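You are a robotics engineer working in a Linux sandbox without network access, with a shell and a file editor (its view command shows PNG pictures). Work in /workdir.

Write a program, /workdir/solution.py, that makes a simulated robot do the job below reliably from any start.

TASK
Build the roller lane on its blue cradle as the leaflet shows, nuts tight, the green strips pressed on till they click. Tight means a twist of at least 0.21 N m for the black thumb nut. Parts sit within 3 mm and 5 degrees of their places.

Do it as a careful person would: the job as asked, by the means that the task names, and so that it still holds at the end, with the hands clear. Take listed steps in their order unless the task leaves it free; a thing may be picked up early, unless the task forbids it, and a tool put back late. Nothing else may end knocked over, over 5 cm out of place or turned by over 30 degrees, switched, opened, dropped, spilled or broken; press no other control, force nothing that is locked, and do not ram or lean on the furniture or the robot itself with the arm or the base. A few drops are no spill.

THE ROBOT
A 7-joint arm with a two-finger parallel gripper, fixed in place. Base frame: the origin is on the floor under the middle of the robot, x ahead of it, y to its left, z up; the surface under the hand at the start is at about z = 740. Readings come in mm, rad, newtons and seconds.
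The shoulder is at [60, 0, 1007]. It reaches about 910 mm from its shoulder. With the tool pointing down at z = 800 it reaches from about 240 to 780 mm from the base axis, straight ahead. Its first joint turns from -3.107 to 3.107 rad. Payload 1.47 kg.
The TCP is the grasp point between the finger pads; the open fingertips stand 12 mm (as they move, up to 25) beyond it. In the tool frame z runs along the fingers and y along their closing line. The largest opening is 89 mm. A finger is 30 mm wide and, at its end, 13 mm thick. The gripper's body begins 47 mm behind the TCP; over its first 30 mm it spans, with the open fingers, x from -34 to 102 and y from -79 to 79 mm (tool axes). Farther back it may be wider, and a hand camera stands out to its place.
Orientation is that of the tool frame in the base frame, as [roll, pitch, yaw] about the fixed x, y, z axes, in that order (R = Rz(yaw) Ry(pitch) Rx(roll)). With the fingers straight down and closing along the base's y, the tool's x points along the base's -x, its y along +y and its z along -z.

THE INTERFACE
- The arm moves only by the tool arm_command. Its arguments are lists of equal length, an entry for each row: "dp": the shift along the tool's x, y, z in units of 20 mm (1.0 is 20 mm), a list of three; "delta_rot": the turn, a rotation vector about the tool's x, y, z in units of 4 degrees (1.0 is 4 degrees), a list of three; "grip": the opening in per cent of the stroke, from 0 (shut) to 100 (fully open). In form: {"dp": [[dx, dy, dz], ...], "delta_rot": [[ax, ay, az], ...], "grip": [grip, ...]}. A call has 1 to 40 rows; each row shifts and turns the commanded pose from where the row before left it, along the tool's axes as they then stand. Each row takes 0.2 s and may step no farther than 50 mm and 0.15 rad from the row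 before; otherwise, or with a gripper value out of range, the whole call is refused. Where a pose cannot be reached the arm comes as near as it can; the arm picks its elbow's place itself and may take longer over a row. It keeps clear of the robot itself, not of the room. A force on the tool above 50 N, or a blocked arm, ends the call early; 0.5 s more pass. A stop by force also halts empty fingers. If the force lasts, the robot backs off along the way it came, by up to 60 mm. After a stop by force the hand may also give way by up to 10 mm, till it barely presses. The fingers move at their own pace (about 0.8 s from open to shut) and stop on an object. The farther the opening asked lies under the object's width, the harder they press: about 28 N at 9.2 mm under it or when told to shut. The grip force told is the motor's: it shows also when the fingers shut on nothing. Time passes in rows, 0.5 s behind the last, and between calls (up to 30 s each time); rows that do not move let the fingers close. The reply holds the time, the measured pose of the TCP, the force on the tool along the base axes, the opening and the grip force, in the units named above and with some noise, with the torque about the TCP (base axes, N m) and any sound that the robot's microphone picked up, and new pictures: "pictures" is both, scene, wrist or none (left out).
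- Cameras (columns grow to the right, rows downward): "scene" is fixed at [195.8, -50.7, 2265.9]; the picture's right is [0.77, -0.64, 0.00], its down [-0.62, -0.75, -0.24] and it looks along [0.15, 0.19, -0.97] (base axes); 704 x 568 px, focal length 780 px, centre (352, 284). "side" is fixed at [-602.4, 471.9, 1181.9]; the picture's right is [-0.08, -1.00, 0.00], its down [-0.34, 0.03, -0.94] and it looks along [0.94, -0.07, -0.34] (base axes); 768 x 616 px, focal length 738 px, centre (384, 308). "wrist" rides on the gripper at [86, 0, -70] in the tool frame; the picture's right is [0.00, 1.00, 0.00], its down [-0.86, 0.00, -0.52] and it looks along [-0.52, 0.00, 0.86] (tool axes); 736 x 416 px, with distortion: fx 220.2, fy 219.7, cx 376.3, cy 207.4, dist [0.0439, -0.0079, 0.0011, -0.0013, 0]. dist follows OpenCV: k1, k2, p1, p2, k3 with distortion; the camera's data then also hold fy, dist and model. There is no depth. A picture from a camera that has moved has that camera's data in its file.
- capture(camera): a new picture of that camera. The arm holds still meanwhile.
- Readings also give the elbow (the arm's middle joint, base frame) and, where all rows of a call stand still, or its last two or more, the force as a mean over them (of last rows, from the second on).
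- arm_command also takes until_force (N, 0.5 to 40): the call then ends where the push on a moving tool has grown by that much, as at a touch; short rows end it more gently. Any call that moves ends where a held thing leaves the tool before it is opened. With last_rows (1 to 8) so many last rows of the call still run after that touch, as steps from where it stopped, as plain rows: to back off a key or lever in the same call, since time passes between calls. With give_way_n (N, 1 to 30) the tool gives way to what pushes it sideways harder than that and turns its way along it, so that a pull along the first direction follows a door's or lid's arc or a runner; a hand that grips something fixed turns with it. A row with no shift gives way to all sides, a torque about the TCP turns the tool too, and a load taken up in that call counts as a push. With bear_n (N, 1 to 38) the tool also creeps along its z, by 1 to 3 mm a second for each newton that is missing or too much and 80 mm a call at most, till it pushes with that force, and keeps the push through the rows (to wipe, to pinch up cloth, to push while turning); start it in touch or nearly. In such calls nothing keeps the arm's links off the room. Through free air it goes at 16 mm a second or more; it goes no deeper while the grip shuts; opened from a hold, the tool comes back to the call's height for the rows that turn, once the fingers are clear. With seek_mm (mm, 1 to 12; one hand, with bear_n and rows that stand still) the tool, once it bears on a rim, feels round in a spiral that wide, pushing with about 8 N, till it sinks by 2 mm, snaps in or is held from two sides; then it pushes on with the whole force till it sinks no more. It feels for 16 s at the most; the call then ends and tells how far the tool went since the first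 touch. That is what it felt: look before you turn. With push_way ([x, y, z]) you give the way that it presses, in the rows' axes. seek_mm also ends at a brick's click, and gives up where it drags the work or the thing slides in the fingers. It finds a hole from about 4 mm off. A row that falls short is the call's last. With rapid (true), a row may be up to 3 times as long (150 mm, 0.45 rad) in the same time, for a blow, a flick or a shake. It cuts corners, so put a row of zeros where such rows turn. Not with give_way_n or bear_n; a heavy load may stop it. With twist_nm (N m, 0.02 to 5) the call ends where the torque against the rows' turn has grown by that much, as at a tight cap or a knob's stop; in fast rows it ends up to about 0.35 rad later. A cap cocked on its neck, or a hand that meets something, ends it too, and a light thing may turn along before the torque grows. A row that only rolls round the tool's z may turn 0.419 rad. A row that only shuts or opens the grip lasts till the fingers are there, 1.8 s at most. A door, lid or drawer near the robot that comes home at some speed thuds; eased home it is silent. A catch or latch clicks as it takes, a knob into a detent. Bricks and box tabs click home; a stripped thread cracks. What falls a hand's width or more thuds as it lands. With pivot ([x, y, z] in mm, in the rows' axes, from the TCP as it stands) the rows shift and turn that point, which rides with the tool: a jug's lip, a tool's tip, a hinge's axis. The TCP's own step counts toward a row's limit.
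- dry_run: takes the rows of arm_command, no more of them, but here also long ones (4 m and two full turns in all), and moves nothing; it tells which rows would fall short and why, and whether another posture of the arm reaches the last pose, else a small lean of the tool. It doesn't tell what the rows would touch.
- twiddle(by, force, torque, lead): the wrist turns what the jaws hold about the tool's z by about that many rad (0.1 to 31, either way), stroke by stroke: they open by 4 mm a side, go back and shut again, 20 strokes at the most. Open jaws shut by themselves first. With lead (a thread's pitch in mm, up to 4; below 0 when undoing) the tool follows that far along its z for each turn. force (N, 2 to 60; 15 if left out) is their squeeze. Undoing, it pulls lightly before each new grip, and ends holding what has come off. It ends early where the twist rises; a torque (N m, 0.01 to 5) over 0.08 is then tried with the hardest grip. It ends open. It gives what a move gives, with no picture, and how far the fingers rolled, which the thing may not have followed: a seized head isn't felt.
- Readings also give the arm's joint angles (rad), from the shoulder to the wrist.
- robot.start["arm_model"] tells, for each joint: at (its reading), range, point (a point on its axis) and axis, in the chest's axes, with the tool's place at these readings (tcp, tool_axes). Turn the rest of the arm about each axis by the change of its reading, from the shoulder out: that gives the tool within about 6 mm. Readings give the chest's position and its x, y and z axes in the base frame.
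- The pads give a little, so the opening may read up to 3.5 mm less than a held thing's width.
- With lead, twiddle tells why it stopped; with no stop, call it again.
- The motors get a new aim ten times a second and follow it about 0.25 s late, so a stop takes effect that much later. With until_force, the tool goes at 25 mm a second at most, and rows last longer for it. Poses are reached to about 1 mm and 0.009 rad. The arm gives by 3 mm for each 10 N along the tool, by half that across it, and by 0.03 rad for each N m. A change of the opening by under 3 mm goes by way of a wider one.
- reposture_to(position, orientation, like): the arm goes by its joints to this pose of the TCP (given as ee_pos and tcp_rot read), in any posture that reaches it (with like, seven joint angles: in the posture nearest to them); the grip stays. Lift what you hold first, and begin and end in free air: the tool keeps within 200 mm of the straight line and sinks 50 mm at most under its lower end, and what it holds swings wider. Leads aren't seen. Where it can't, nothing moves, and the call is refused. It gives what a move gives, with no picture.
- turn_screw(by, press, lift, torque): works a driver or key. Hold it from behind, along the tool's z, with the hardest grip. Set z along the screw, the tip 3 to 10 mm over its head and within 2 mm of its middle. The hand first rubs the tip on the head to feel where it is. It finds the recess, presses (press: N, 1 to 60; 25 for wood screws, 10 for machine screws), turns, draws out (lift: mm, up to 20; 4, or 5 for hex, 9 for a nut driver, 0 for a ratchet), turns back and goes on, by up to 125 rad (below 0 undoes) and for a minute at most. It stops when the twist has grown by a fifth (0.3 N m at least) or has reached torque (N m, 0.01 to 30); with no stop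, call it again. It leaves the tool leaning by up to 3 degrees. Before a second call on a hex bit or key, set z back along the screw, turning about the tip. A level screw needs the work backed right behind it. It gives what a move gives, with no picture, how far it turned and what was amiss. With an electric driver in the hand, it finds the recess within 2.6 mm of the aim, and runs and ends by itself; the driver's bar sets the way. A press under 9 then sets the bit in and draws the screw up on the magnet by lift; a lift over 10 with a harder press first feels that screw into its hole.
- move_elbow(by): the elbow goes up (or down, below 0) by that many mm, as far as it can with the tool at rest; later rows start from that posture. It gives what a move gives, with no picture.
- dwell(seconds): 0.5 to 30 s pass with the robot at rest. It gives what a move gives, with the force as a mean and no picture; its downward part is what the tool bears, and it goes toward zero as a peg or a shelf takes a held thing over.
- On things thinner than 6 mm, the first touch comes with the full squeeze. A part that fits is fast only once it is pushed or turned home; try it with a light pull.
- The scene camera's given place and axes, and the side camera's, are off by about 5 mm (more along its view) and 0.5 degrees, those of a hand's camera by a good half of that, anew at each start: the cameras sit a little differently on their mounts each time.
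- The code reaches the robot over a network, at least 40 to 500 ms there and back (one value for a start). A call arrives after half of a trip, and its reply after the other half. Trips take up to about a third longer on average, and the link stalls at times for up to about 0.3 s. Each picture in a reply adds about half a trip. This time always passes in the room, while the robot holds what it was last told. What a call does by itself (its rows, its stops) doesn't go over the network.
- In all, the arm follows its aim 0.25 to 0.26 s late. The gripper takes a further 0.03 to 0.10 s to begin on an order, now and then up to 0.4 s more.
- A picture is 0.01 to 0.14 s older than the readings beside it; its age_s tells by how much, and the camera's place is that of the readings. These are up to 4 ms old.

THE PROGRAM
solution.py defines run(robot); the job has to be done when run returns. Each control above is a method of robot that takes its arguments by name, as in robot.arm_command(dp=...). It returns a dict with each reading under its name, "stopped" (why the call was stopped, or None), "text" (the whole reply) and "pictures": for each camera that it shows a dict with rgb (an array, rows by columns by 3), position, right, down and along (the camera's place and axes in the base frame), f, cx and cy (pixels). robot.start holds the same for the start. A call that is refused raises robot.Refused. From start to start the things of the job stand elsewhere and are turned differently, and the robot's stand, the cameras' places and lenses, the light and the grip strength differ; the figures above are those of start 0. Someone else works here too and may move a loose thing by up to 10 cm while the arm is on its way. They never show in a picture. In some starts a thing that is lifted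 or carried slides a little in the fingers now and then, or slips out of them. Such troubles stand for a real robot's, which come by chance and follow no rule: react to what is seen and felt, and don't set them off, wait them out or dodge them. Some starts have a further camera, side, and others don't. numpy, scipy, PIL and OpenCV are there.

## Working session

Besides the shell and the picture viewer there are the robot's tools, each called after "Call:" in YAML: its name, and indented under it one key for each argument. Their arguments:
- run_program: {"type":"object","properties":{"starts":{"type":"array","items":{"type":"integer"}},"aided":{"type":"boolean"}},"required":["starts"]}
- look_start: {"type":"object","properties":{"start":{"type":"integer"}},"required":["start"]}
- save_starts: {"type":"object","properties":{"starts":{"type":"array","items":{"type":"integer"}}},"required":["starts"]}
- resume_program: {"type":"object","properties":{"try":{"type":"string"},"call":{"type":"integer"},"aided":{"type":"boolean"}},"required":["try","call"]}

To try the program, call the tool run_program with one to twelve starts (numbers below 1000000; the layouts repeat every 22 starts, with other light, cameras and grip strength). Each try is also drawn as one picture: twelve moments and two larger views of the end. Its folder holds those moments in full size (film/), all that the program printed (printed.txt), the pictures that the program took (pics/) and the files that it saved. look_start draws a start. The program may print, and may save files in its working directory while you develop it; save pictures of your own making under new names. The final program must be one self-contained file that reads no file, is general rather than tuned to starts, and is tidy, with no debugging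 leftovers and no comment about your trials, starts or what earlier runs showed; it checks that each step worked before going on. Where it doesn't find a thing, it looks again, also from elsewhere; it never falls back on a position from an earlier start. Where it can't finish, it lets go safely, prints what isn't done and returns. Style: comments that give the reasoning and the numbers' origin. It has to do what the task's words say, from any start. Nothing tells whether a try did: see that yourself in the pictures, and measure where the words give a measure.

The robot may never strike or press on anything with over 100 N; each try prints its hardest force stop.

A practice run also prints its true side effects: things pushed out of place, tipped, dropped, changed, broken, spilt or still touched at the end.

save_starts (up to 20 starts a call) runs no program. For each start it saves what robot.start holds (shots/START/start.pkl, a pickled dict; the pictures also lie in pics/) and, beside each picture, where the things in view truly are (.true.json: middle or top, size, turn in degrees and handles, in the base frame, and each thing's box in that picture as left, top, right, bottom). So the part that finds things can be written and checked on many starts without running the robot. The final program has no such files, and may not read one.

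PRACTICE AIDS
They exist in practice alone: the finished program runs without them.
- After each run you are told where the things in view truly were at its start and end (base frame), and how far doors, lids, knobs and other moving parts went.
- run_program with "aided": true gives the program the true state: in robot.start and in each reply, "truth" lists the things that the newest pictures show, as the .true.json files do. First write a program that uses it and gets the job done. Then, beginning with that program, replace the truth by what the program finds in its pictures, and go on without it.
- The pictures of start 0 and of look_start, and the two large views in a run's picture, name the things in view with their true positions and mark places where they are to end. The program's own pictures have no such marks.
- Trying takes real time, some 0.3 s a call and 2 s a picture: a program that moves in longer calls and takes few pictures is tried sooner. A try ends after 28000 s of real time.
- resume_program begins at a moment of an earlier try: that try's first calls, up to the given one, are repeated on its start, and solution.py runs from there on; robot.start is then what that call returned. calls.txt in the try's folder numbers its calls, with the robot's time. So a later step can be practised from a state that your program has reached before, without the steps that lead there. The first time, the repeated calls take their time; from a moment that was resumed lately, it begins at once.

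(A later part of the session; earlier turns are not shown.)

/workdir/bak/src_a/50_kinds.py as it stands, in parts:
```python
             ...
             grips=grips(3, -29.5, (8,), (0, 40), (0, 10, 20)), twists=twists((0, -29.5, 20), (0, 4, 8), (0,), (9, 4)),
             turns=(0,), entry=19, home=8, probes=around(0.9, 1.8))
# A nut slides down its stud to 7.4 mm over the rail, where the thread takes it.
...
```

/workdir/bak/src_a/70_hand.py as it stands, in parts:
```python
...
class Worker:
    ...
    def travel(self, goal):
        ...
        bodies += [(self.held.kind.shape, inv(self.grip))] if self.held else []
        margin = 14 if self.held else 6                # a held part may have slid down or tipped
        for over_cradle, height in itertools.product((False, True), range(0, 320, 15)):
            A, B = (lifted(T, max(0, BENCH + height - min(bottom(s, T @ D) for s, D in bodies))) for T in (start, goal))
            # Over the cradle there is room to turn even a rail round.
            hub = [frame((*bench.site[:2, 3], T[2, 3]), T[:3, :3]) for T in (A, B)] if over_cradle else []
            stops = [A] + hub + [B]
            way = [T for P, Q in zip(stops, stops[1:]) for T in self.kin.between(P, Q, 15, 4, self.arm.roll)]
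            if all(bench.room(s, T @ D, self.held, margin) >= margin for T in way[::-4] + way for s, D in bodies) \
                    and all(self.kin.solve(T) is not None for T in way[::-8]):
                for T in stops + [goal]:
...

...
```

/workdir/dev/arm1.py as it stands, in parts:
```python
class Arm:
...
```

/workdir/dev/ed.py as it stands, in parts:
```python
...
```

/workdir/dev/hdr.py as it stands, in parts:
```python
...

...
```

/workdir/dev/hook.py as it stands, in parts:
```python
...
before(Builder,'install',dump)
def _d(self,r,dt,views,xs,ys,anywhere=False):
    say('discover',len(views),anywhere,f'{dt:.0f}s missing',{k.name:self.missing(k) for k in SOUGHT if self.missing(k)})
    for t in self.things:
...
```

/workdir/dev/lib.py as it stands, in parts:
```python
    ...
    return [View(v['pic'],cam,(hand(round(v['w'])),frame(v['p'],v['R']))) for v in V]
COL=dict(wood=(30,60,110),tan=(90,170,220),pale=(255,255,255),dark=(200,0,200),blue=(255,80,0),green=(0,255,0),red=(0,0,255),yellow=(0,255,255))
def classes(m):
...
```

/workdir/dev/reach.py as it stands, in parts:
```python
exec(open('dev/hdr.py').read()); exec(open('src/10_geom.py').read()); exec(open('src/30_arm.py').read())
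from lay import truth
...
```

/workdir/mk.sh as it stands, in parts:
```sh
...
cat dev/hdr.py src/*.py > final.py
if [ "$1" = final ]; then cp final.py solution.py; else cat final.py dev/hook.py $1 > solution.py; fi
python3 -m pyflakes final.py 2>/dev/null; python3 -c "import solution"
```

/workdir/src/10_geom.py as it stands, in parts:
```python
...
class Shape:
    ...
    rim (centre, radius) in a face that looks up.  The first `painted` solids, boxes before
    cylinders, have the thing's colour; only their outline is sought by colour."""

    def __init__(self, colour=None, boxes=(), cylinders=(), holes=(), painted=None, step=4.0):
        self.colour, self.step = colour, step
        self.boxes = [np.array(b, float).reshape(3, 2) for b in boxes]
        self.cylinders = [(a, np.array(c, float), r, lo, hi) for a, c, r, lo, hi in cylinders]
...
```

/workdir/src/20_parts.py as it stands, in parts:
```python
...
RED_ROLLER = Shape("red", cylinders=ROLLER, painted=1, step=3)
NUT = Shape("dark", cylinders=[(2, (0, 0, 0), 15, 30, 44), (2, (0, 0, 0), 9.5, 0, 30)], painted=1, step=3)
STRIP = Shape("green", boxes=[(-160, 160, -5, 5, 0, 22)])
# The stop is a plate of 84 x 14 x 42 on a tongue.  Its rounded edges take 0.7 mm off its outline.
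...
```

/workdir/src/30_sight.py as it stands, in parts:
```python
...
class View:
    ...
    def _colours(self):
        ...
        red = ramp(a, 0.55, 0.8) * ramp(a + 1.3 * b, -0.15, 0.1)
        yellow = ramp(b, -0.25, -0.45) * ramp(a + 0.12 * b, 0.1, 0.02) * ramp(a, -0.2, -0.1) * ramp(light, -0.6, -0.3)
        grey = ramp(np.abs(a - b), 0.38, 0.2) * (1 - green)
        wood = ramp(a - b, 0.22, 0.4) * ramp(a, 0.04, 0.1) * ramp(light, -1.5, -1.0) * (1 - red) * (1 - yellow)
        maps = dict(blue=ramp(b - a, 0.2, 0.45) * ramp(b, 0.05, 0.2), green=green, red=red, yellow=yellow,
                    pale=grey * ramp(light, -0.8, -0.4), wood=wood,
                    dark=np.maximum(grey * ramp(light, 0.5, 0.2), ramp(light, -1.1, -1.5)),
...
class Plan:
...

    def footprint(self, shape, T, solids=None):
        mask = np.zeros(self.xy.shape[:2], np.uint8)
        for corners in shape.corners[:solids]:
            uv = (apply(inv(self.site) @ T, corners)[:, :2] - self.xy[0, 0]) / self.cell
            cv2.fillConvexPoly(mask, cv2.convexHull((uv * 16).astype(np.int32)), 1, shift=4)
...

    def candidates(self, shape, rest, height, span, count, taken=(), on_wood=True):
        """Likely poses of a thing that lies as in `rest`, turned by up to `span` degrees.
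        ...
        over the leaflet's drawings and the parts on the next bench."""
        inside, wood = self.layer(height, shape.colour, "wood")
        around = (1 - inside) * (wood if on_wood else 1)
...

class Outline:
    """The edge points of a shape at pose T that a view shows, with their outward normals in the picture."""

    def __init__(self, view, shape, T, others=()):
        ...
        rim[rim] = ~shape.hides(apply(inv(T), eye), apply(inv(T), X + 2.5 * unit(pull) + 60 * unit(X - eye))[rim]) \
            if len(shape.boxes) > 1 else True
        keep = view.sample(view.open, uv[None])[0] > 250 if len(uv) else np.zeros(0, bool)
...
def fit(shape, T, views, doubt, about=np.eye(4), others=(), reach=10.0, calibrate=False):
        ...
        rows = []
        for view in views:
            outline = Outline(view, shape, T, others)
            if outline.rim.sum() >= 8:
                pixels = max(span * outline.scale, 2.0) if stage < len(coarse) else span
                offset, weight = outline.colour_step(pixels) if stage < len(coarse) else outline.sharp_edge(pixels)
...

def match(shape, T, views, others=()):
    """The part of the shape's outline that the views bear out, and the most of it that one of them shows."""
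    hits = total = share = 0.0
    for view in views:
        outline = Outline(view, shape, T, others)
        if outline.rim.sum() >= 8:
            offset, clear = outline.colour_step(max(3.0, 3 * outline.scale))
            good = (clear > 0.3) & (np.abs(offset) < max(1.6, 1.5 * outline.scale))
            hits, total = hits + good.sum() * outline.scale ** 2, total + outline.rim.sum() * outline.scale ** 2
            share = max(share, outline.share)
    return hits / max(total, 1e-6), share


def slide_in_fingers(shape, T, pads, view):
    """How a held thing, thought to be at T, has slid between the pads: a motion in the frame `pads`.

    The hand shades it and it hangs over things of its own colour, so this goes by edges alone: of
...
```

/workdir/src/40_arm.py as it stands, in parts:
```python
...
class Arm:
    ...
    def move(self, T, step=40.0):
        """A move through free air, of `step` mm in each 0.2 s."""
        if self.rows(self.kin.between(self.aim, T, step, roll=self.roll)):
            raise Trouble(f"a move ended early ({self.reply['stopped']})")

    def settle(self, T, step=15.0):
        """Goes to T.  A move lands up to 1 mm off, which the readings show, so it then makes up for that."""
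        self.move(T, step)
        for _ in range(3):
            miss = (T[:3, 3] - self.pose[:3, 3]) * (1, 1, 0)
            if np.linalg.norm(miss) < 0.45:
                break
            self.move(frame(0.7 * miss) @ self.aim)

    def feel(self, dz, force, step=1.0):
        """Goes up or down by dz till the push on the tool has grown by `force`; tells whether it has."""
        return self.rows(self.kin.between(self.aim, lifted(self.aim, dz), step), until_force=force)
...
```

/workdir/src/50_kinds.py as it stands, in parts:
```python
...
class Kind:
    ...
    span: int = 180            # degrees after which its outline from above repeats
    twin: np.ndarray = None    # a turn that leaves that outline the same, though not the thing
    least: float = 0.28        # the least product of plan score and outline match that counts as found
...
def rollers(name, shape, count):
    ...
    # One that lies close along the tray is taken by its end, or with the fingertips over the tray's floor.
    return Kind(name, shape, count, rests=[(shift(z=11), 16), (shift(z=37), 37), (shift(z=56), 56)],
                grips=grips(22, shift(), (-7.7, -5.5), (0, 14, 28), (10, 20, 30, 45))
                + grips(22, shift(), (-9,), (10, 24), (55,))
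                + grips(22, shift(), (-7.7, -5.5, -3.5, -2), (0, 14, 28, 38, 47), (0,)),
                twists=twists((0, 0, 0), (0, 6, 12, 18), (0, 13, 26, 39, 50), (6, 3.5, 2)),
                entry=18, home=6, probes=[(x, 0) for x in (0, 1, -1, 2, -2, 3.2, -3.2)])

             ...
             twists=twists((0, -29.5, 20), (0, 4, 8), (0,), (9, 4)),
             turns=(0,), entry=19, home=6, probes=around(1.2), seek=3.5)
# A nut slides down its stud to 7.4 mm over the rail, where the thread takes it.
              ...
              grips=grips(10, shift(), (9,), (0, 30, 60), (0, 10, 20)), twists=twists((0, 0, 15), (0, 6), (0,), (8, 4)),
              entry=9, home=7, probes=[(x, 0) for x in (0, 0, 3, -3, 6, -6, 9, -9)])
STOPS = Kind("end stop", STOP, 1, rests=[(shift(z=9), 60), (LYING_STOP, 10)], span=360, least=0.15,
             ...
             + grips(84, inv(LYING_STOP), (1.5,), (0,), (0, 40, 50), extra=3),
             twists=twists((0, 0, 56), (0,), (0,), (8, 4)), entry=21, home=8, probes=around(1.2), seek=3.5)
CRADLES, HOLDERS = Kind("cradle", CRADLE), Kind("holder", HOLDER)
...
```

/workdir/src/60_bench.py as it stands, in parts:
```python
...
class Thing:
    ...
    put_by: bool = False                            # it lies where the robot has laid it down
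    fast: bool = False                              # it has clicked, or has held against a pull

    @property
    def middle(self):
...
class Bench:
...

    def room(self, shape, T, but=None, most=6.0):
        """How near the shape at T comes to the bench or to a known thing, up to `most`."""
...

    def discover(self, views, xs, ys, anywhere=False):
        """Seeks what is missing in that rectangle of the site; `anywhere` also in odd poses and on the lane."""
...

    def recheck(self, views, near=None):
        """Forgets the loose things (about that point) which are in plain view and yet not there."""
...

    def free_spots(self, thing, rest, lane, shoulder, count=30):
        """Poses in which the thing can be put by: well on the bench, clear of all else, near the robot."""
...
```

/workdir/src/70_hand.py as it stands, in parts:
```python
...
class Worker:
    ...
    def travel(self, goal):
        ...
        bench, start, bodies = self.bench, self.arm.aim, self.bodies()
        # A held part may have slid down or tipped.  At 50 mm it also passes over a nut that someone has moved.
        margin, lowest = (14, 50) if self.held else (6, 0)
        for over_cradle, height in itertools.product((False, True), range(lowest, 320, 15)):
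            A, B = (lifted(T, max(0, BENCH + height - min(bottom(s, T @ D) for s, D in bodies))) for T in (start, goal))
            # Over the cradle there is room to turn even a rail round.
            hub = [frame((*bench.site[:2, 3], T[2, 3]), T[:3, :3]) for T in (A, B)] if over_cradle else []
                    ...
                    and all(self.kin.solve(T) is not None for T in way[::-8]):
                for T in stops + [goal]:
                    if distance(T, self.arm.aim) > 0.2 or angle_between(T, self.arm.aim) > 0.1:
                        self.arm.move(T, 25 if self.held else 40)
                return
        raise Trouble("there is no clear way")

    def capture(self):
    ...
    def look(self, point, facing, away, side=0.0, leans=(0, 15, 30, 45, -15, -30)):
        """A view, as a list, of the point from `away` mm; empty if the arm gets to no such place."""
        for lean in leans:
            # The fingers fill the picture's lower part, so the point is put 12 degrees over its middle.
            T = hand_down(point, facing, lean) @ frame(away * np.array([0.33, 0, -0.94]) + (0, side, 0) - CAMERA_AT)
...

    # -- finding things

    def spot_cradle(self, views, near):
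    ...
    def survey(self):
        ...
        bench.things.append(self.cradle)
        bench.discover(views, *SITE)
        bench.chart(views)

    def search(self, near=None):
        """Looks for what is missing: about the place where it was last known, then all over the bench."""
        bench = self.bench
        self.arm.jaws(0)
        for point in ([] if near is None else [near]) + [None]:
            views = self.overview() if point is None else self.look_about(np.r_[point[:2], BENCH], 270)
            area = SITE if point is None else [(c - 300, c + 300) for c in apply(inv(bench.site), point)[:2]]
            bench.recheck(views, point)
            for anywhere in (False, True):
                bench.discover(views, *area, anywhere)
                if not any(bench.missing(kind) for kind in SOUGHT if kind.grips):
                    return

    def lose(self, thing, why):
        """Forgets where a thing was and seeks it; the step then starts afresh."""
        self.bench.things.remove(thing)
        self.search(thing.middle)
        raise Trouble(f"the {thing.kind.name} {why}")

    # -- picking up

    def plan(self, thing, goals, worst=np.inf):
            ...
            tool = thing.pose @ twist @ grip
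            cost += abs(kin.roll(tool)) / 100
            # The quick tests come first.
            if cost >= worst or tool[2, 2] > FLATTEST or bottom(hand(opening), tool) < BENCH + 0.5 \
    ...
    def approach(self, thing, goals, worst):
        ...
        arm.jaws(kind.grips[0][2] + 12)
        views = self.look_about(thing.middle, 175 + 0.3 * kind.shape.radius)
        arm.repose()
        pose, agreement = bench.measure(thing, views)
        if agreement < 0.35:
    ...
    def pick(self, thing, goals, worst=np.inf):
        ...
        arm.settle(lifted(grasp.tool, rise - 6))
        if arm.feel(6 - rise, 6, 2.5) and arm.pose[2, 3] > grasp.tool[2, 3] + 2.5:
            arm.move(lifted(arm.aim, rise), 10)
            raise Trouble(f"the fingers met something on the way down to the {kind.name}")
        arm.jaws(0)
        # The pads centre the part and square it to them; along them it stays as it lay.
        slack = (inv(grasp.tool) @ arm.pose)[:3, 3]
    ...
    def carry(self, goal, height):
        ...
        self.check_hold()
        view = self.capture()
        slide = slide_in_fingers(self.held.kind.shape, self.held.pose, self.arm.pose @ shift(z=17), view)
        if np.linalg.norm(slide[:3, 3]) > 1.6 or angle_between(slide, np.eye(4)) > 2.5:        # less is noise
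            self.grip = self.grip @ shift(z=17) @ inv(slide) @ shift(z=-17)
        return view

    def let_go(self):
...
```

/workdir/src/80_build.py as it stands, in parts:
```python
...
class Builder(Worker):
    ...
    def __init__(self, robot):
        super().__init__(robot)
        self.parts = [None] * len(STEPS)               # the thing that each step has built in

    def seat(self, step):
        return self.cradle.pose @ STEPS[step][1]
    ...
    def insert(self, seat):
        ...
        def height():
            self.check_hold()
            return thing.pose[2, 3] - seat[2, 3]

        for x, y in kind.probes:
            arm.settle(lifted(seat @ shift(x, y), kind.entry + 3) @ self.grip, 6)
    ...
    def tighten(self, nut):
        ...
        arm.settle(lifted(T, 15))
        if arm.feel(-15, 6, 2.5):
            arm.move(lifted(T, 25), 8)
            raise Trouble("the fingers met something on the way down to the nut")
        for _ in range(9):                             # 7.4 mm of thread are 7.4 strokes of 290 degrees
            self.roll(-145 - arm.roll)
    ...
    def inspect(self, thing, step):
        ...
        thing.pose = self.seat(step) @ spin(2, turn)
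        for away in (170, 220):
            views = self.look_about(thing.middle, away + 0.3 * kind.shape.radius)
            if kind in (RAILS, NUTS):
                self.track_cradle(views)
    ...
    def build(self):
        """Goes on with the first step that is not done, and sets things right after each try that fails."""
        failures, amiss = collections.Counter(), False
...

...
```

```bash
cd /workdir && cp -r src bak/src_c && python3 - <<'E'
exec(open('dev/ed.py').read())
# --- two-colour things
sub('10_geom.py','''    cylinders, have the thing's colour; only their outline is sought by colour."""

    def __init__(self, colour=None, boxes=(), cylinders=(), holes=(), painted=None, step=4.0):
        self.colour, self.step = colour, step
''','''    cylinders, have the thing's colour; only their outline is sought by colour.  A thing of two
    colours has a second coat: the same solids, with the others painted."""

    def __init__(self, colour=None, boxes=(), cylinders=(), holes=(), painted=None, step=4.0, coat=None):
        self.colour, self.step, self.coats = colour, step, [self, coat] if coat else [self]
''')
sub('20_parts.py','''NUT = Shape("dark", cylinders=[(2, (0, 0, 0), 15, 30, 44), (2, (0, 0, 0), 9.5, 0, 30)], painted=1, step=3)
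''','''NUT_HEAD, NUT_STEM = (2, (0, 0, 0), 15, 30, 44), (2, (0, 0, 0), 9.5, 0, 30)
NUT = Shape("dark", cylinders=[NUT_HEAD, NUT_STEM], painted=1, step=3,
            coat=Shape("brass", cylinders=[NUT_STEM, NUT_HEAD], painted=1, step=3))
''')
sub('30_sight.py','''        yellow = ramp(b, -0.25, -0.45) * ramp(a + 0.12 * b, 0.1, 0.02) * ramp(a, -0.2, -0.1) * ramp(light, -0.6, -0.3)
''','''        # In shade, yellow and brass differ from the olive floor only by being purer and redder.
        lit = ramp(light, -0.6, -0.3)
        yellow = ramp(b, -0.25, -0.45) * ramp(a + 0.12 * b, 0.1, 0.02) * ramp(a, -0.2, -0.1) * lit
        yellow = np.maximum(yellow, ramp(b, -1.25, -1.5) * ramp(a + 0.12 * b, 0.2, 0.1) * ramp(a, -0.2, -0.1))
        brass = ramp(b, -0.75, -1.05) * ramp(a + 0.12 * b, -0.02, 0.05) * np.maximum(lit, ramp(a, 0.3, 0.42)) * (1 - red)
''')
sub('30_sight.py','''green=green, red=red, yellow=yellow,
                    pale=grey * ramp(light, -0.8, -0.4), wood=wood,''','''green=green, red=red, yellow=yellow,
                    brass=brass, pale=grey * ramp(light, -0.8, -0.4), wood=wood,''')
sub('30_sight.py','''    def footprint(self, shape, T, solids=None):
        mask = np.zeros(self.xy.shape[:2], np.uint8)
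        for corners in shape.corners[:solids]:
''','''    def footprint(self, shape, T, painted=False):
        """The cells under the thing, or under its painted solids only."""
        mask = np.zeros(self.xy.shape[:2], np.uint8)
        for corners in itertools.compress(shape.corners, shape.painted | (not painted)):
''')
s=open('src/30_sight.py').read()
a=s.index('        inside, wood = self.layer(height, shape.colour, "wood")'); b=s.index('\n\nclass Outline')
s=s[:a]+'''        coats = shape.coats if rest[2, 2] < 0.9 else [shape]            # upright, the first coat covers the second
        *insides, wood = self.layer(height, *(coat.colour for coat in coats), "wood")
        around = (1 - np.max(insides, 0)) * (wood if on_wood else 1)
        for other, T in taken:
            insides[0][self.footprint(other, T, painted=True) > 0] = 0
        half = self.cell * (int((np.linalg.norm(shape.hull, axis=1).max() + 15) / self.cell) + 1)
        stencil = Plan([], np.eye(4), (-half, half + 1), (-half, half + 1), self.cell)

        def mean(image, mask):
            return np.abs(cv2.filter2D(image, -1, np.float32(mask / mask.sum()), borderType=cv2.BORDER_CONSTANT))

        best, turn = np.zeros(wood.shape), np.zeros(wood.shape)
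        for yaw in range(0, span, 3 if shape.radius > 100 else 9):       # steps that move its ends by 4 mm
            masks = [stencil.footprint(coat, spin(2, yaw) @ rest, painted=True) for coat in coats]
            away = cv2.distanceTransform(1 - np.max(masks, 0), cv2.DIST_L2, 3) * self.cell
            score = np.min(list(map(mean, insides, masks)), 0) * mean(around, (away > 3) & (away < 13))
            best, turn = np.maximum(best, score), np.where(score > best, yaw, turn)
        found, peaks = [], np.argwhere((best >= cv2.dilate(best, np.ones((7, 7)))) & (best > 0.2))
        for i, j in sorted(peaks, key=lambda ij: -best[tuple(ij)]):
            T = self.site @ shift(*self.xy[i, j]) @ spin(2, turn[i, j]) @ rest
            if len(found) < count and not self.overlaps(shape, T, [other for _, other in found]):
                found.append((best[i, j], T))
        return found

    def overlaps(self, shape, T, poses):
        """Whether the thing at T covers so much of itself at one of the poses that it must be the same one."""
        own = self.footprint(shape, T)
        return any((own & self.footprint(shape, other)).sum() > 0.35 * own.sum() for other in poses)
'''+s[b:]
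open('src/30_sight.py','w').write(s)
sub('30_sight.py','''        for view in views:
            outline = Outline(view, shape, T, others)
            if outline.rim.sum() >= 8:
                pixels''','''        for view, coat in itertools.product(views, shape.coats if stage < len(coarse) else [shape]):
            outline = Outline(view, coat, T, others)
            if outline.rim.sum() >= 8:
                pixels''')
sub('30_sight.py','''def match(shape, T, views, others=()):
    """The part of the shape's outline that the views bear out, and the most of it that one of them shows."""
    hits = total = share = 0.0
    for view in views:
        outline = Outline(view, shape, T, others)
        if outline.rim.sum() >= 8:
            offset, clear = outline.colour_step(max(3.0, 3 * outline.scale))
            good = (clear > 0.3) & (np.abs(offset) < max(1.6, 1.5 * outline.scale))
            hits, total = hits + good.sum() * outline.scale ** 2, total + outline.rim.sum() * outline.scale ** 2
            share = max(share, outline.share)
    return hits / max(total, 1e-6), share
''','''def match(shape, T, views, others=()):
    """The part of the shape's outline that the views bear out, and the most of it that one of them shows."""
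    hits = total = share = 0.0
    for view in views:
        outline = Outline(view, shape, T, others)
        if outline.rim.sum() >= 8:
            offset, clear = outline.colour_step(max(3.0, 3 * outline.scale))
            good = (clear > 0.3) & (np.abs(offset) < max(1.6, 1.5 * outline.scale))
            hits, total = hits + good.sum() * outline.scale ** 2, total + outline.rim.sum() * outline.scale ** 2
            share = max(share, outline.share)
    agreement = hits / max(total, 1e-6)
    # Any shadow may pass for a black head, so the stem has to be there too if it cannot be hidden beneath.
    if len(shape.coats) > 1 and T[2, 2] < 0.9:
        agreement = np.sqrt(agreement * match(shape.coats[1], T, views, others)[0])
    return agreement, share
''')
sub('30_sight.py','''                if''' if False else '''        if len(shape.boxes) > 1 else True''','''        if len(shape.boxes) > 1 else True''')
E
grep -n "footprint(" src/*.py | cut -c1-140; sed -i "s/COL=dict(wood=(30,60,110),tan=(90,170,220),/COL=dict(wood=(30,60,110),tan=(90,170,220),brass=(0,140,255),/" dev/lib.py
```

```text
src/30_sight.py:129:    def footprint(self, shape, T, painted=False):
src/30_sight.py:146:            insides[0][self.footprint(other, T, painted=True) > 0] = 0
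src/30_sight.py:155:            masks = [stencil.footprint(coat, spin(2, yaw) @ rest, painted=True) for coat in coats]
src/30_sight.py:168:        own = self.footprint(shape, T)
src/30_sight.py:169:        return any((own & self.footprint(shape, other)).sum() > 0.35 * own.sum() for other in poses)
src/60_bench.py:91:                own = plan.footprint(kind.shape, pose)
src/60_bench.py:92:                twice = any((own & plan.footprint(kind.shape, t.pose)).sum() > 0.35 * own.sum()
src/60_bench.py:117:            top |= cv2.dilate(plan.footprint(shape, T), np.ones((5, 5)))
src/60_bench.py:124:        taken = plan.footprint(LANE, lane)
src/60_bench.py:126:            taken |= plan.footprint(*other)
src/60_bench.py:132:            clear = cv2.erode(room, stencil.footprint(shape, spin(2, yaw) @ rest), borderValue=0)
```

```bash
cd /workdir && export OMP_NUM_THREADS=1 OPENBLAS_NUM_THREADS=1 && cat > dev/n11.py <<'E'
exec(open('dev/lib.py').read())
import re
for d in sorted(glob.glob('runs/019_*')):
    R=Run(d[5:]); L=open(d+'/log.txt').read().split('\n'); o=[]; w=None
    for l in L:
        m=re.match(r'\d+ #(\d+) p\d+ ==== STEP',l)
        if m: w=R.builder(int(m.group(1)))
        m=re.match(r'\d+ #\d+ p(\d+) +measure 3 thumb nut \[(.*?)\] y\S+ p(\S+) r(\S+) m(\S+)',l)
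        if m and abs(float(m.group(3)))<5 and float(m.group(2).split()[2])<30:
            k=int(m.group(1)); T=w.bench.site@shift(*map(float,m.group(2).split())); V=[R.view(j) for j in (k-2,k-1,k)]
            others=[(t.kind.shape,t.pose) for t in w.bench.things if t.kind is not NUTS]
            a,s=match(NUT.coats[1],T,V,others); o.append(f"{'S' if T[2,3]>750 else ''}{float(m.group(5)):.1f}/{a:.1f}")
    print(d[8:],' '.join(o))
E
python3 dev/n11.py
```

```text
_start1 0.9/0.9 0.9/0.8 S0.8/0.1 0.8/0.3 S0.8/0.0 0.9/0.6 S0.8/0.0 0.8/0.6 S0.8/0.1
_start10 0.9/0.8 S0.8/0.0 0.9/0.8 S0.6/0.2 0.9/0.9 S0.8/0.0 0.9/0.6 0.8/0.4 S0.6/0.0
_start11 0.9/0.9 S0.8/0.0 0.9/0.7 S0.7/0.0 1.0/1.0 S0.8/0.0 0.8/0.8 S0.7/0.0
_start13 0.8/0.8 S0.8/0.0 0.8/0.7 S0.6/0.0 0.9/0.7 S0.7/0.2 0.8/0.5 0.8/0.6 S0.5/0.0
_start14 0.9/0.7 S0.8/0.2 0.9/0.7 S0.7/0.1 0.8/0.8 S0.8/0.0 0.8/0.5 S0.8/0.0
_start15 0.8/0.9 S0.6/0.0 0.9/0.9 0.5/1.0 0.7/0.9 S0.5/0.0
_start2 0.8/0.1 S0.7/0.0 0.8/0.4 S0.7/0.0 0.8/0.4 S0.8/0.0
_start3 0.9/0.8 S0.8/0.0 0.8/0.6 S0.7/0.0 0.9/0.7 S0.7/0.2 0.9/0.7 S0.6/0.0
_start4 0.9/0.9 S0.9/0.0 0.9/0.9 S0.6/0.4 1.0/1.0 S0.8/0.0 0.8/0.2 S0.7/0.2
_start7 0.9/0.9 S0.8/0.0 0.8/0.6 S0.7/0.0 0.9/0.7 S0.8/0.0 0.9/0.8 S0.7/0.1
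_start8 0.8/0.7 S0.7/0.0 0.8/0.9 S0.7/0.0 0.9/0.6 S0.7/0.0 0.8/0.1 S0.5/0.0
_start9 0.9/0.8 S0.7/0.2 0.8/0.7 S0.7/0.0 0.9/0.9 S0.8/0.1 0.9/0.8 S0.7/0.0
```

```bash
cd /workdir && python3 - <<'E'
exec(open('dev/ed.py').read())
s=open('src/60_bench.py').read()
a=s.index('    def discover('); b=s.index('    def recheck(')
s=s[:a]+'''    def guesses(self, kind, plan, anywhere):
        """Where more of the kind may be, each with how well that is borne out, the best first."""
        found, outline = [], LEAFLET_FOOT if kind is LEAFLETS else kind.shape
        taken = [(t.kind.shape, t.pose) for t in self.things if t.kind.shape.colour == outline.colour]
        for rest, height in kind.rests if anywhere else kind.rests[:1]:
            span = 1 if kind is NUTS and abs(rest[2, 2]) > 0.9 else kind.span          # upright, it is round
            for score, T in plan.candidates(outline, rest, height, span, self.missing(kind) + 2, taken, not anywhere):
                for start in [T] if kind.twin is None else [T, T @ kind.twin]:
                    pose, agreement = self.measure(Thing(kind, start), plan.views)
                    found.append((score * agreement, pose))
        known, best = [t.pose for t in self.things if t.kind is kind], []
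        for quality, pose in sorted(found, key=lambda f: -f[0]):
            if not plan.overlaps(kind.shape, pose, known):
                known.append(pose)
                best.append((quality, Thing(kind, pose)))
        return best

    def plan_of(self, views, near=None, half=300):
        """The views' plan of the whole site, or of a square about a point."""
        area = SITE if near is None else [(c - half, c + half) for c in apply(inv(self.site), near)[:2]]
        return Plan(views, self.site, *area)

    def discover(self, plan, kinds=SOUGHT, anywhere=False):
        """Seeks what is missing as it is laid out at first; `anywhere` also fallen over and on other things."""
        for kind in filter(self.missing, kinds):
            for quality, thing in self.guesses(kind, plan, anywhere)[:self.missing(kind)]:
                if quality > kind.least:
                    self.things.append(thing)
                    if kind is STOPS and thing.pose[2, 2] > 0.99 and gap(STOP, thing.pose, LANE, self.things[0].pose) > 0:
                        self.things = [t for t in self.things if t.kind is not HOLDERS] + [Thing(HOLDERS, thing.pose)]

'''+s[b:]
open('src/60_bench.py','w').write(s)
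sub('60_bench.py','''    def room(self, shape''','''    def lacking(self):
        """The kinds of part of which not all are known."""
        return [kind for kind in SOUGHT if kind.grips and self.missing(kind)]

    def room(self, shape''')
sub('70_hand.py','''        bench.discover(views, *SITE)
        bench.chart(views)
''','''        bench.discover(bench.plan_of(views))
        bench.chart(views)
        # The hand could run into a part that it does not know of.
        if bench.lacking():
            self.search()
''')
s=open('src/70_hand.py').read()
a=s.index('    def search('); b=s.index('    def lose(')
s=s[:a]+'''    def search(self, near=None):
        """Looks for what is missing: about the place where it was last known, then all over the bench."""
        bench = self.bench
        self.arm.jaws(0)
        for point in ([] if near is None else [near]) + [None]:
            views = self.overview() if point is None else self.look_about(np.r_[point[:2], BENCH], 270)
            bench.recheck(views, point)
            plan = bench.plan_of(views, point)
            bench.discover(plan)
            # Among other things, or in an odd pose, a part is believed only from close by.
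            for kind in bench.lacking():
                for _, guess in bench.guesses(kind, plan, anywhere=True)[:2 if point is not None else 4]:
                    with contextlib.suppress(Trouble):
                        if bench.missing(kind):
                            close = self.look_closely(guess)
                            bench.discover(bench.plan_of(close, guess.middle, 60 + kind.shape.radius), [kind], True)
            if not bench.lacking():
                return

'''+s[b:]
open('src/70_hand.py','w').write(s)
sub('70_hand.py','''    # -- finding things
''','''    def look_closely(self, thing, away=175):
        return self.look_about(thing.middle, away + 0.3 * thing.kind.shape.radius)

    # -- finding things
''')
sub('70_hand.py','''        views = self.look_about(thing.middle, 175 + 0.3 * kind.shape.radius)
        arm.repose()
''','''        views = self.look_closely(thing)
        self.unwind()
        arm.repose()
''')
sub('80_build.py','''        for away in (170, 220):
            views = self.look_about(thing.middle, away + 0.3 * kind.shape.radius)
''','''        for away in (170, 220):
            views = self.look_closely(thing, away)
''')
# --- travel
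sub('70_hand.py','''        # A held part may have slid down or tipped.  At 50 mm it also passes over a nut that someone has moved.
        margin, lowest = (14, 50) if self.held else (6, 0)
        for over_cradle, height in itertools.product((False, True), range(lowest, 320, 15)):
            A, B = (lifted(T, max(0, BENCH + height - min(bottom(s, T @ D) for s, D in bodies))) for T in (start, goal))
''','''        margin = 14 if self.held else 6                # a held part may have slid down or tipped

        def over(T, height):
            return lifted(T, max(0, BENCH + height - min(bottom(s, T @ D) for s, D in bodies)))

        # At 50 mm it passes over a nut that someone has moved, and at 80 mm over any part.
        for over_cradle, height in itertools.product((False, True), range(50, 320, 15)):
            A, B = over(start, height), over(goal, height)
''')
sub('70_hand.py','''                for T in stops + [goal]:
                    if distance(T, self.arm.aim) > 0.2 or angle_between(T, self.arm.aim) > 0.1:
                        self.arm.move(T, 25 if self.held else 40)
                return
        raise Trouble("there is no clear way")
''','''                for T in stops + [over(goal, min(height, 80))]:
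                    if distance(T, self.arm.aim) > 0.2 or angle_between(T, self.arm.aim) > 0.1:
                        self.arm.move(T, 25 if self.held else 40)
                return self.arm.lower(self.arm.aim[2, 3] - goal[2, 3])
        raise Trouble("there is no clear way")

    def unwind(self):
        """The arm picks its elbow's place itself, and near the robot may wind its first and third joints
        up against each other.  Beyond a quarter turn it does not come back, and loses reach."""
        if abs(self.arm.reply["joint angles"][2]) > 1.3 and self.cradle:
            high = self.cradle.middle + 280 * UP       # the tool strays while the posture changes
            self.travel(hand_down(high, self.toward_robot(high)))
            self.arm.repose()
''')
sub('70_hand.py','''        for lean in leans:
            # The fingers fill''','''        self.unwind()
        for lean in leans:
            # The fingers fill''')
sub('40_arm.py','''        if self.rows(self.kin.between(self.aim, T, step, roll=self.roll)):
            raise Trouble(f"a move ended early ({self.reply['stopped']})")
''','''        if self.rows(self.kin.between(self.aim, T, step, roll=self.roll)):
            self.back_off(f"a move ended early ({self.reply['stopped'] or 'it fell short'})")

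    def lower(self, depth):
        """Goes down where nothing should be in the way, ready to stop if something is."""
        end = self.aim[2, 3] - depth
        if depth > 0.5 and self.feel(-depth, 6, 2.5) and self.pose[2, 3] > end + 2.5:
            self.back_off("the hand met something on its way down")

    def back_off(self, why):
        """Straight up is the one way that drags nothing along."""
        self.rows(self.kin.between(self.aim, lifted(self.aim, 40), 10))
        raise Trouble(why)
''')
sub('70_hand.py','''        if arm.feel(6 - rise, 6, 2.5) and arm.pose[2, 3] > grasp.tool[2, 3] + 2.5:
            arm.move(lifted(arm.aim, rise), 10)
            raise Trouble(f"the fingers met something on the way down to the {kind.name}")
        arm.jaws(0)
''','''        thing.tried.append(grasp.tool)
        arm.lower(rise - 6)
        arm.jaws(0)
''')
sub('70_hand.py','''        self.check_hold()
        return grasp.goal
''','''        self.check_hold()
        thing.tried.clear()
        return grasp.goal
''')
sub('70_hand.py','''            cost += abs(kin.roll(tool)) / 100
''','''            cost += abs(kin.roll(tool)) / 100 + 3 * sum(distance(tool, T) < 8 for T in thing.tried)
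''')
sub('60_bench.py','''    fast: bool = False                              # it has clicked, or has held against a pull
''','''    fast: bool = False                              # it has clicked, or has held against a pull
    tried: list = dataclasses.field(default_factory=list)       # tool poses from which it could not be taken
''')
sub('80_build.py','''        if arm.feel(-15, 6, 2.5):
            arm.move(lifted(T, 25), 8)
            raise Trouble("the fingers met something on the way down to the nut")
''','''        arm.lower(15)
''')
# --- slides
sub('70_hand.py','''        view = self.capture()
        slide = slide_in_fingers(self.held.kind.shape, self.held.pose, self.arm.pose @ shift(z=17), view)
        if np.linalg.norm(slide[:3, 3]) > 1.6 or angle_between(slide, np.eye(4)) > 2.5:        # less is noise
            self.grip = self.grip @ shift(z=17) @ inv(slide) @ shift(z=-17)
        return view
''','''        view, shape = self.capture(), self.held.kind.shape
        # The camera looks along a rail or strip, which hides a slide.  The seat levels those by touch.
        if shape.radius < 100:
            slide = slide_in_fingers(shape, self.held.pose, self.arm.pose @ shift(z=17), view)
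            if np.linalg.norm(slide[:3, 3]) > 1.6 or angle_between(slide, np.eye(4)) > 2.5:    # less is noise
                self.grip = self.grip @ shift(z=17) @ inv(slide) @ shift(z=-17)
        return view
''')
sub('50_kinds.py','''twists((0, 0, 0), (0, 6, 12, 18), (0, 13, 26, 39, 50), (6, 3.5, 2)),
                entry=18, home=6,''','''twists((0, 0, 0), (0, 6, 12, 18), (0, 13, 26, 39, 50), (6, 3.5, 2)),
                entry=18, home=7,''')
sub('50_kinds.py','''rests=[(shift(z=11), 16), (shift(z=37), 37), (shift(z=56), 56)],
''','''rests=[(shift(z=11), 16), (shift(z=37), 37), (shift(z=56), 56)], twin=shift(z=11),
''')
sub('50_kinds.py','''# a turn that leaves that outline the same, though not the thing''','''# a motion that leaves that outline the same, though not the thing''')
sub('50_kinds.py','turns=(0,), entry=19, home=6,','turns=(0,), entry=19, home=11,')
sub('50_kinds.py','entry=9, home=7,','entry=9, home=13,')
sub('50_kinds.py','entry=21, home=8,','entry=21, home=12,')
E
sed -n '/def insert/,/def roll/p' src/80_build.py
```

```text
    def insert(self, seat):
        """Lowers the held part into its seat by feel; where it is caught, tries a little to the side."""
        arm, thing, kind = self.arm, self.held, self.held.kind
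        agreement, share = self.bench.match(self.cradle, [self.carry(seat, kind.entry + 14)])
        if share > 0.12 and agreement < 0.2:
            raise Trouble("the cradle is not where it was")

        def height():
            self.check_hold()
            return thing.pose[2, 3] - seat[2, 3]

        for x, y in kind.probes:
            arm.settle(lifted(seat @ shift(x, y), kind.entry + 3) @ self.grip, 6)
            arm.feel(-kind.entry - 13, 10 if kind is STRIPS else 5)
            if kind.seek and kind.home < height() < kind.entry + 4:
                arm.seek(kind.seek)
                arm.feel(-max(height(), 0) - 4, 7)
            if kind is STRIPS:
                # One that has clicked also holds against a light pull; one that has not comes up with it.
                thing.fast = height() < kind.home and ("snap" in str(arm.reply.get("heard")) or arm.feel(6, 5))
                if thing.fast:
                    return
            elif height() < kind.home:
                return
            arm.move(lifted(arm.aim, kind.entry + 3 - height()), 6)
        raise Trouble(f"the {kind.name} does not go into its seat")

    def roll(self, degrees, sink=0.0, **how):
```

```bash
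cd /workdir && export OMP_NUM_THREADS=1 OPENBLAS_NUM_THREADS=1 && python3 - <<'E'
exec(open('dev/ed.py').read())
sub('50_kinds.py','turns=(0,), entry=19, home=11,','turns=(0,), entry=19, home=8,')
sub('80_build.py','''        if share > 0.12 and agreement < 0.2:
            raise Trouble("the cradle is not where it was")
''','''        if share > 0.12 and agreement < 0.15 and not self.amiss:
            raise Trouble("the cradle is not where it was")
        clear = kind.entry + 9                         # allows for a slide in the fingers that was not seen
''')
sub('80_build.py','''            arm.settle(lifted(seat @ shift(x, y), kind.entry + 3) @ self.grip, 6)
            arm.feel(-kind.entry - 13, 10 if kind is STRIPS else 5)
            if kind.seek and kind.home < height() < kind.entry + 4:
''','''            arm.settle(lifted(seat @ shift(x, y), clear) @ self.grip, 6)
            arm.feel(-clear - 11, 10 if kind is STRIPS else 5)
            if kind.seek and kind.home < height() < clear:
''')
sub('80_build.py','''kind.entry + 3 - height()), 6)''','''clear - height()), 6)''')
sub('80_build.py','''# the thing that each step has built in
''','''# the thing that each step has built in
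        self.amiss = False                             # the last try failed, so the cradle is measured anew
''')
sub('80_build.py','''        failures, amiss = collections.Counter(), False
''','''        failures = collections.Counter()
''')
sub('80_build.py','elif amiss:','elif self.amiss:')
sub('80_build.py','                amiss = False','                self.amiss = False')
sub('80_build.py','                amiss = True','                self.amiss = True')
sub('dev/hook.py','''def _d(self,r,dt,views,xs,ys,anywhere=False):
    say('discover',len(views),''','''after(Bench,'guesses',lambda s,r,dt,k,plan,anywhere: anywhere and say('  guesses',k.name,[(round(q,2),rel(t.pose)) for q,t in r[:3]]))
before(Worker,'unwind',lambda s: abs(s.arm.reply['joint angles'][2])>1.3 and say('UNWIND',s.arm.reply['joint angles']))
def _d(self,r,dt,plan,kinds=None,anywhere=False):
    say('discover',len(plan.views),''')
E
./mk.sh; cat > dev/n12.py <<'E'
exec(open('dev/lib.py').read())
def rel(b,T):
    D=inv(b.site)@T; return f"{D[:3,3].round(0)} y{heading(D[:3,0]):.0f} p{np.degrees(np.arcsin(np.clip(D[2,0],-1,1))):.0f} r{np.degrees(np.arcsin(np.clip(D[2,1],-1,1))):.0f} z{D[2,2]:.1f}"
for name,call,ks,drop in (('019_start15',207,(48,49,50),(271,51)),('019_start15',207,(69,70,71),(271,51)),('019_start15',207,(51,52,53,54,55,56),(271,51)),('019_start2',420,range(84,90),(78,-158))):
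    R=Run(name); w=R.builder(call); b=w.bench; V=[R.view(k) for k in ks]
    b.things=[t for t in b.things if not(t.kind is NUTS and np.linalg.norm((inv(b.site)@t.pose)[:2,3]-drop)<10)]
    t0=time.time(); g=b.guesses(NUTS,b.plan_of(V),True); print(name,ks,f'{time.time()-t0:.0f}s')
    for q,t in g[:4]: print('   ',round(q,2),rel(b,t.pose),t.middle.round(0))
R=Run('019_start3'); w=R.builder(818); b=w.bench
for ks in ((163,164,165),(166,167,168)):
    V=[R.view(k) for k in ks]
    stop=[t for t in b.things if t.kind is STOPS][0]; stop.pose=w.seat(16)
    T,a=b.measure(stop,V); print(a,rel(b,T))
E
python3 dev/n12.py
```

```text
019_start15 (48, 49, 50) 12s
    0.21 [377. -18.   9.] y156 p-80 r-0 z0.2 [ 375. -253.  753.]
    0.2 [647.  -1.  -0.] y-0 p-0 r-0 z1.0 [ 370. -543.  762.]
    0.17 [645.  33.   0.] y0 p-0 r0 z1.0 [ 405. -543.  762.]
    0.15 [661. -33.   0.] y0 p0 r0 z1.0 [ 338. -555.  762.]
019_start15 (69, 70, 71) 12s
    0.28 [377. -19.   9.] y154 p-80 r-0 z0.2 [ 374. -253.  753.]
    0.22 [-100.  -51.   -5.] y-0 p3 r3 z1.0 [352. 207. 758.]
    0.17 [151. -37.  -3.] y-0 p-2 r1 z1.0 [355. -47. 759.]
    0.1 [ 82. -41.  -0.] y-0 p-0 r0 z1.0 [355.  24. 762.]
019_start15 (51, 52, 53, 54, 55, 56) 10s
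    0.15 [644. 290.  -0.] y-0 p0 r-0 z1.0 [ 661. -552.  762.]
    0.1 [-588.  275.    0.] y0 p0 r0 z1.0 [700. 679. 762.]
    0.01 [ 352. -104.   -0.] y0 p-0 r0 z1.0 [ 281. -244.  762.]
019_start2 range(84, 90) 9s
    0.23 [  69. -151.   -0.] y0 p0 r0 z1.0 [262. 216. 762.]
    0.22 [205.  21.  10.] y-4 p-80 r0 z0.2 [494. 225. 753.]
    0.17 [ 336. -169.    4.] y-0 p3 r1 z1.0 [437.  15. 766.]
    0.16 [641. 298.   0.] y0 p0 r-0 z1.0 [984. 128. 761.]
0.8555105634068488 [178.  -2.   9.] y90 p-0 r0 z1.0
0.8133453589107478 [178.  -2.   9.] y90 p0 r-0 z1.0
```

```bash
cd /workdir && export OMP_NUM_THREADS=1 OPENBLAS_NUM_THREADS=1 && cat > dev/n13.py <<'E'
exec(open('dev/lib.py').read())
ims=[]
for name,call,ks,at in (('019_start15',207,(69,70,71),(377,-18,156)),('019_start2',420,range(84,90),(205,21,-4))):
    R=Run(name); w=R.builder(call); b=w.bench; V=[R.view(k) for k in ks]
    T=b.site@shift(at[0],at[1],0)@spin(2,at[2])@LYING_NUT@shift(z=0); T[:2,3]=apply(b.site,(at[0],at[1],0))[:2]
    plan=b.plan_of(V,T[:3,3],60)
    print([(round(s,2)) for s,_ in plan.candidates(NUT,LYING_NUT,15,360,2,(),False)],[(round(s,2)) for s,_ in plan.candidates(NUT,LYING_NUT,20,360,2,(),False)])
    P,a=b.measure(Thing(NUTS,T),V); print(a,match(NUT.coats[1],P,V))
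    for v in sorted(V,key=lambda v:-v.sharpness(T[:3,3]))[:3]:
        im=cv2.resize(np.uint8(np.dstack([v.maps['dark'],v.maps['brass'],v.maps['brass']])*0.6+0.4*v.rgb[...,::-1]),None,fx=4,fy=4)
        for c,col in zip(NUT.coats,((255,255,255),(0,0,255))):
            o=Outline(v,c,P)
            for (x,y),r in zip((o.uv+0.5)*4-0.5,o.rim):
                if r: cv2.circle(im,(int(x),int(y)),2,col,-1)
        u=(v.project(apply(P,NUT.middle)[None])[0]*4).astype(int); im=cv2.copyMakeBorder(im,*[240]*4,0); ims.append(im[u[1]+60:u[1]+420,u[0]:u[0]+480])
montage(ims,3,'t.png')
E
python3 dev/n13.py
```

```text
[np.float64(0.45)] [np.float64(0.44)]
0.5938062292542817 (np.float64(0.8987378786076539), np.float64(1.0))
[np.float64(0.33)] [np.float64(0.34)]
0.6292102904386268 (np.float64(0.4770197440028891), np.float64(1.0))
```

View /workdir/t.png

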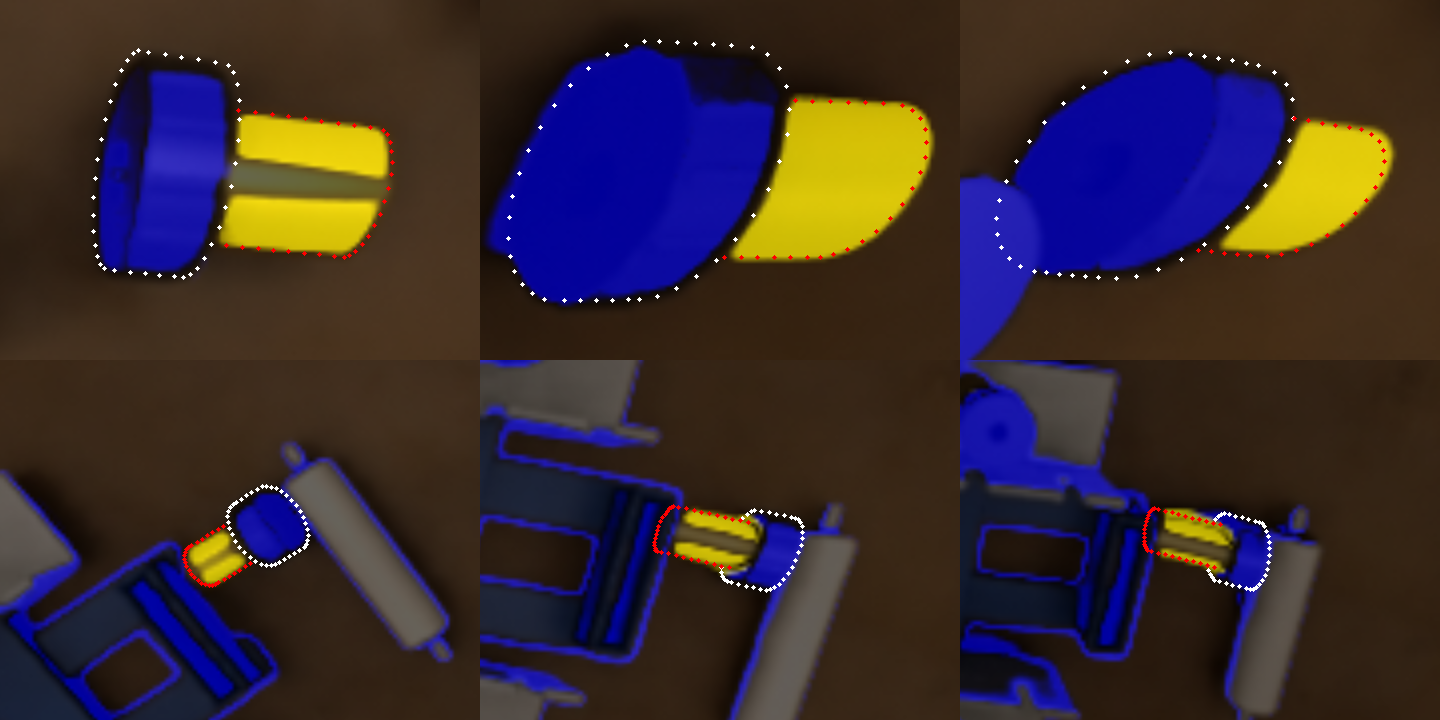

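```bash
cd /workdir && export OMP_NUM_THREADS=1 OPENBLAS_NUM_THREADS=1 && python3 - <<'E'
exec(open('dev/ed.py').read())
sub('30_sight.py','''ramp(a, 0.3, 0.42)) * (1 - red)
''','''ramp(a, 0.3, 0.42)) * (1 - red)
        brass = cv2.morphologyEx(brass, cv2.MORPH_CLOSE, np.ones((9, 9)))            # over its white highlight
''')
sub('30_sight.py','''            score = np.min(list(map(mean, insides, masks)), 0) * mean(around, (away > 3) & (away < 13))
''','''            # Two colours side by side are seldom chance, so they need not be as clear as one.
            score = np.min(list(map(mean, insides, masks)), 0) ** (1 / len(coats)) * mean(around, (away > 3) & (away < 13))
''')
sub('30_sight.py','''    def candidates(self, shape, rest, height, span, count, taken=(), on_wood=True):''','''    def candidates(self, shape, rest, height, span, count, taken=(), on_wood=True, allowed=1):''')
sub('30_sight.py','''        found, peaks = [], np.argwhere((best >= cv2.dilate(best, np.ones((7, 7)))) & (best > 0.2))
''','''        found, peaks = [], np.argwhere((best >= cv2.dilate(best, np.ones((7, 7)))) & (best > 0.2))
''')
sub('30_sight.py',', on_wood=True, allowed=1):',', on_wood=True):')
sub('60_bench.py','''                for start in [T] if kind.twin is None else [T, T @ kind.twin]:
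                    pose, agreement = self.measure(Thing(kind, start), plan.views)
                    found.append((score * agreement, pose))
''','''                for start in [T] if kind.twin is None else [T, T @ kind.twin]:
                    if not anywhere or self.on_bench(T):
                        pose, agreement = self.measure(Thing(kind, start), plan.views)
                        found.append((score * agreement, pose))
''')
sub('60_bench.py','''    def free_spots(''','''    def on_bench(self, T):
        away = np.linalg.norm(self.plan.xy - apply(inv(self.site), T[:3, 3])[:2], axis=2)
        return (self.inland[away < 20] > 15).any()

    def free_spots(''')
E
python3 dev/n12.py
```

```text
019_start15 (48, 49, 50) 13s
    0.43 [376. -19.   9.] y155 p-80 r-0 z0.2 [ 375. -253.  753.]
    0.2 [647.  -1.  -0.] y-0 p-0 r-0 z1.0 [ 370. -543.  762.]
    0.17 [645.  33.   0.] y0 p-0 r0 z1.0 [ 405. -543.  762.]
    0.15 [661. -33.   0.] y0 p0 r0 z1.0 [ 338. -555.  762.]
019_start15 (69, 70, 71) 13s
    0.43 [377. -19.   9.] y154 p-80 r-0 z0.2 [ 374. -253.  753.]
    0.22 [-100.  -51.   -5.] y-0 p3 r3 z1.0 [352. 207. 758.]
    0.17 [151. -37.  -3.] y-0 p-2 r1 z1.0 [355. -47. 759.]
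    0.1 [ 82. -41.  -0.] y-0 p-0 r0 z1.0 [355.  24. 762.]
019_start15 (51, 52, 53, 54, 55, 56) 11s
    0.15 [644. 290.  -0.] y-0 p0 r-0 z1.0 [ 661. -552.  762.]
    0.15 [375. -19.   9.] y153 p-80 r-0 z0.2 [ 375. -252.  753.]
    0.11 [ 359. -104.   -2.] y0 p-3 r0 z1.0 [ 280. -252.  760.]
    0.1 [-588.  275.    0.] y0 p0 r0 z1.0 [700. 679. 762.]
019_start2 range(84, 90) 11s
    0.43 [205.  21.  10.] y-4 p-80 r0 z0.2 [494. 225. 753.]
    0.23 [  69. -151.   -0.] y0 p0 r0 z1.0 [262. 216. 762.]
    0.16 [220.  18.   5.] y173 p-79 r-1 z0.2 [474. 245. 749.]
    0.16 [641. 298.   0.] y0 p0 r-0 z1.0 [984. 128. 761.]
0.8555105634068488 [178.  -2.   9.] y90 p-0 r0 z1.0
0.8133453589107478 [178.  -2.   9.] y90 p0 r-0 z1.0
```

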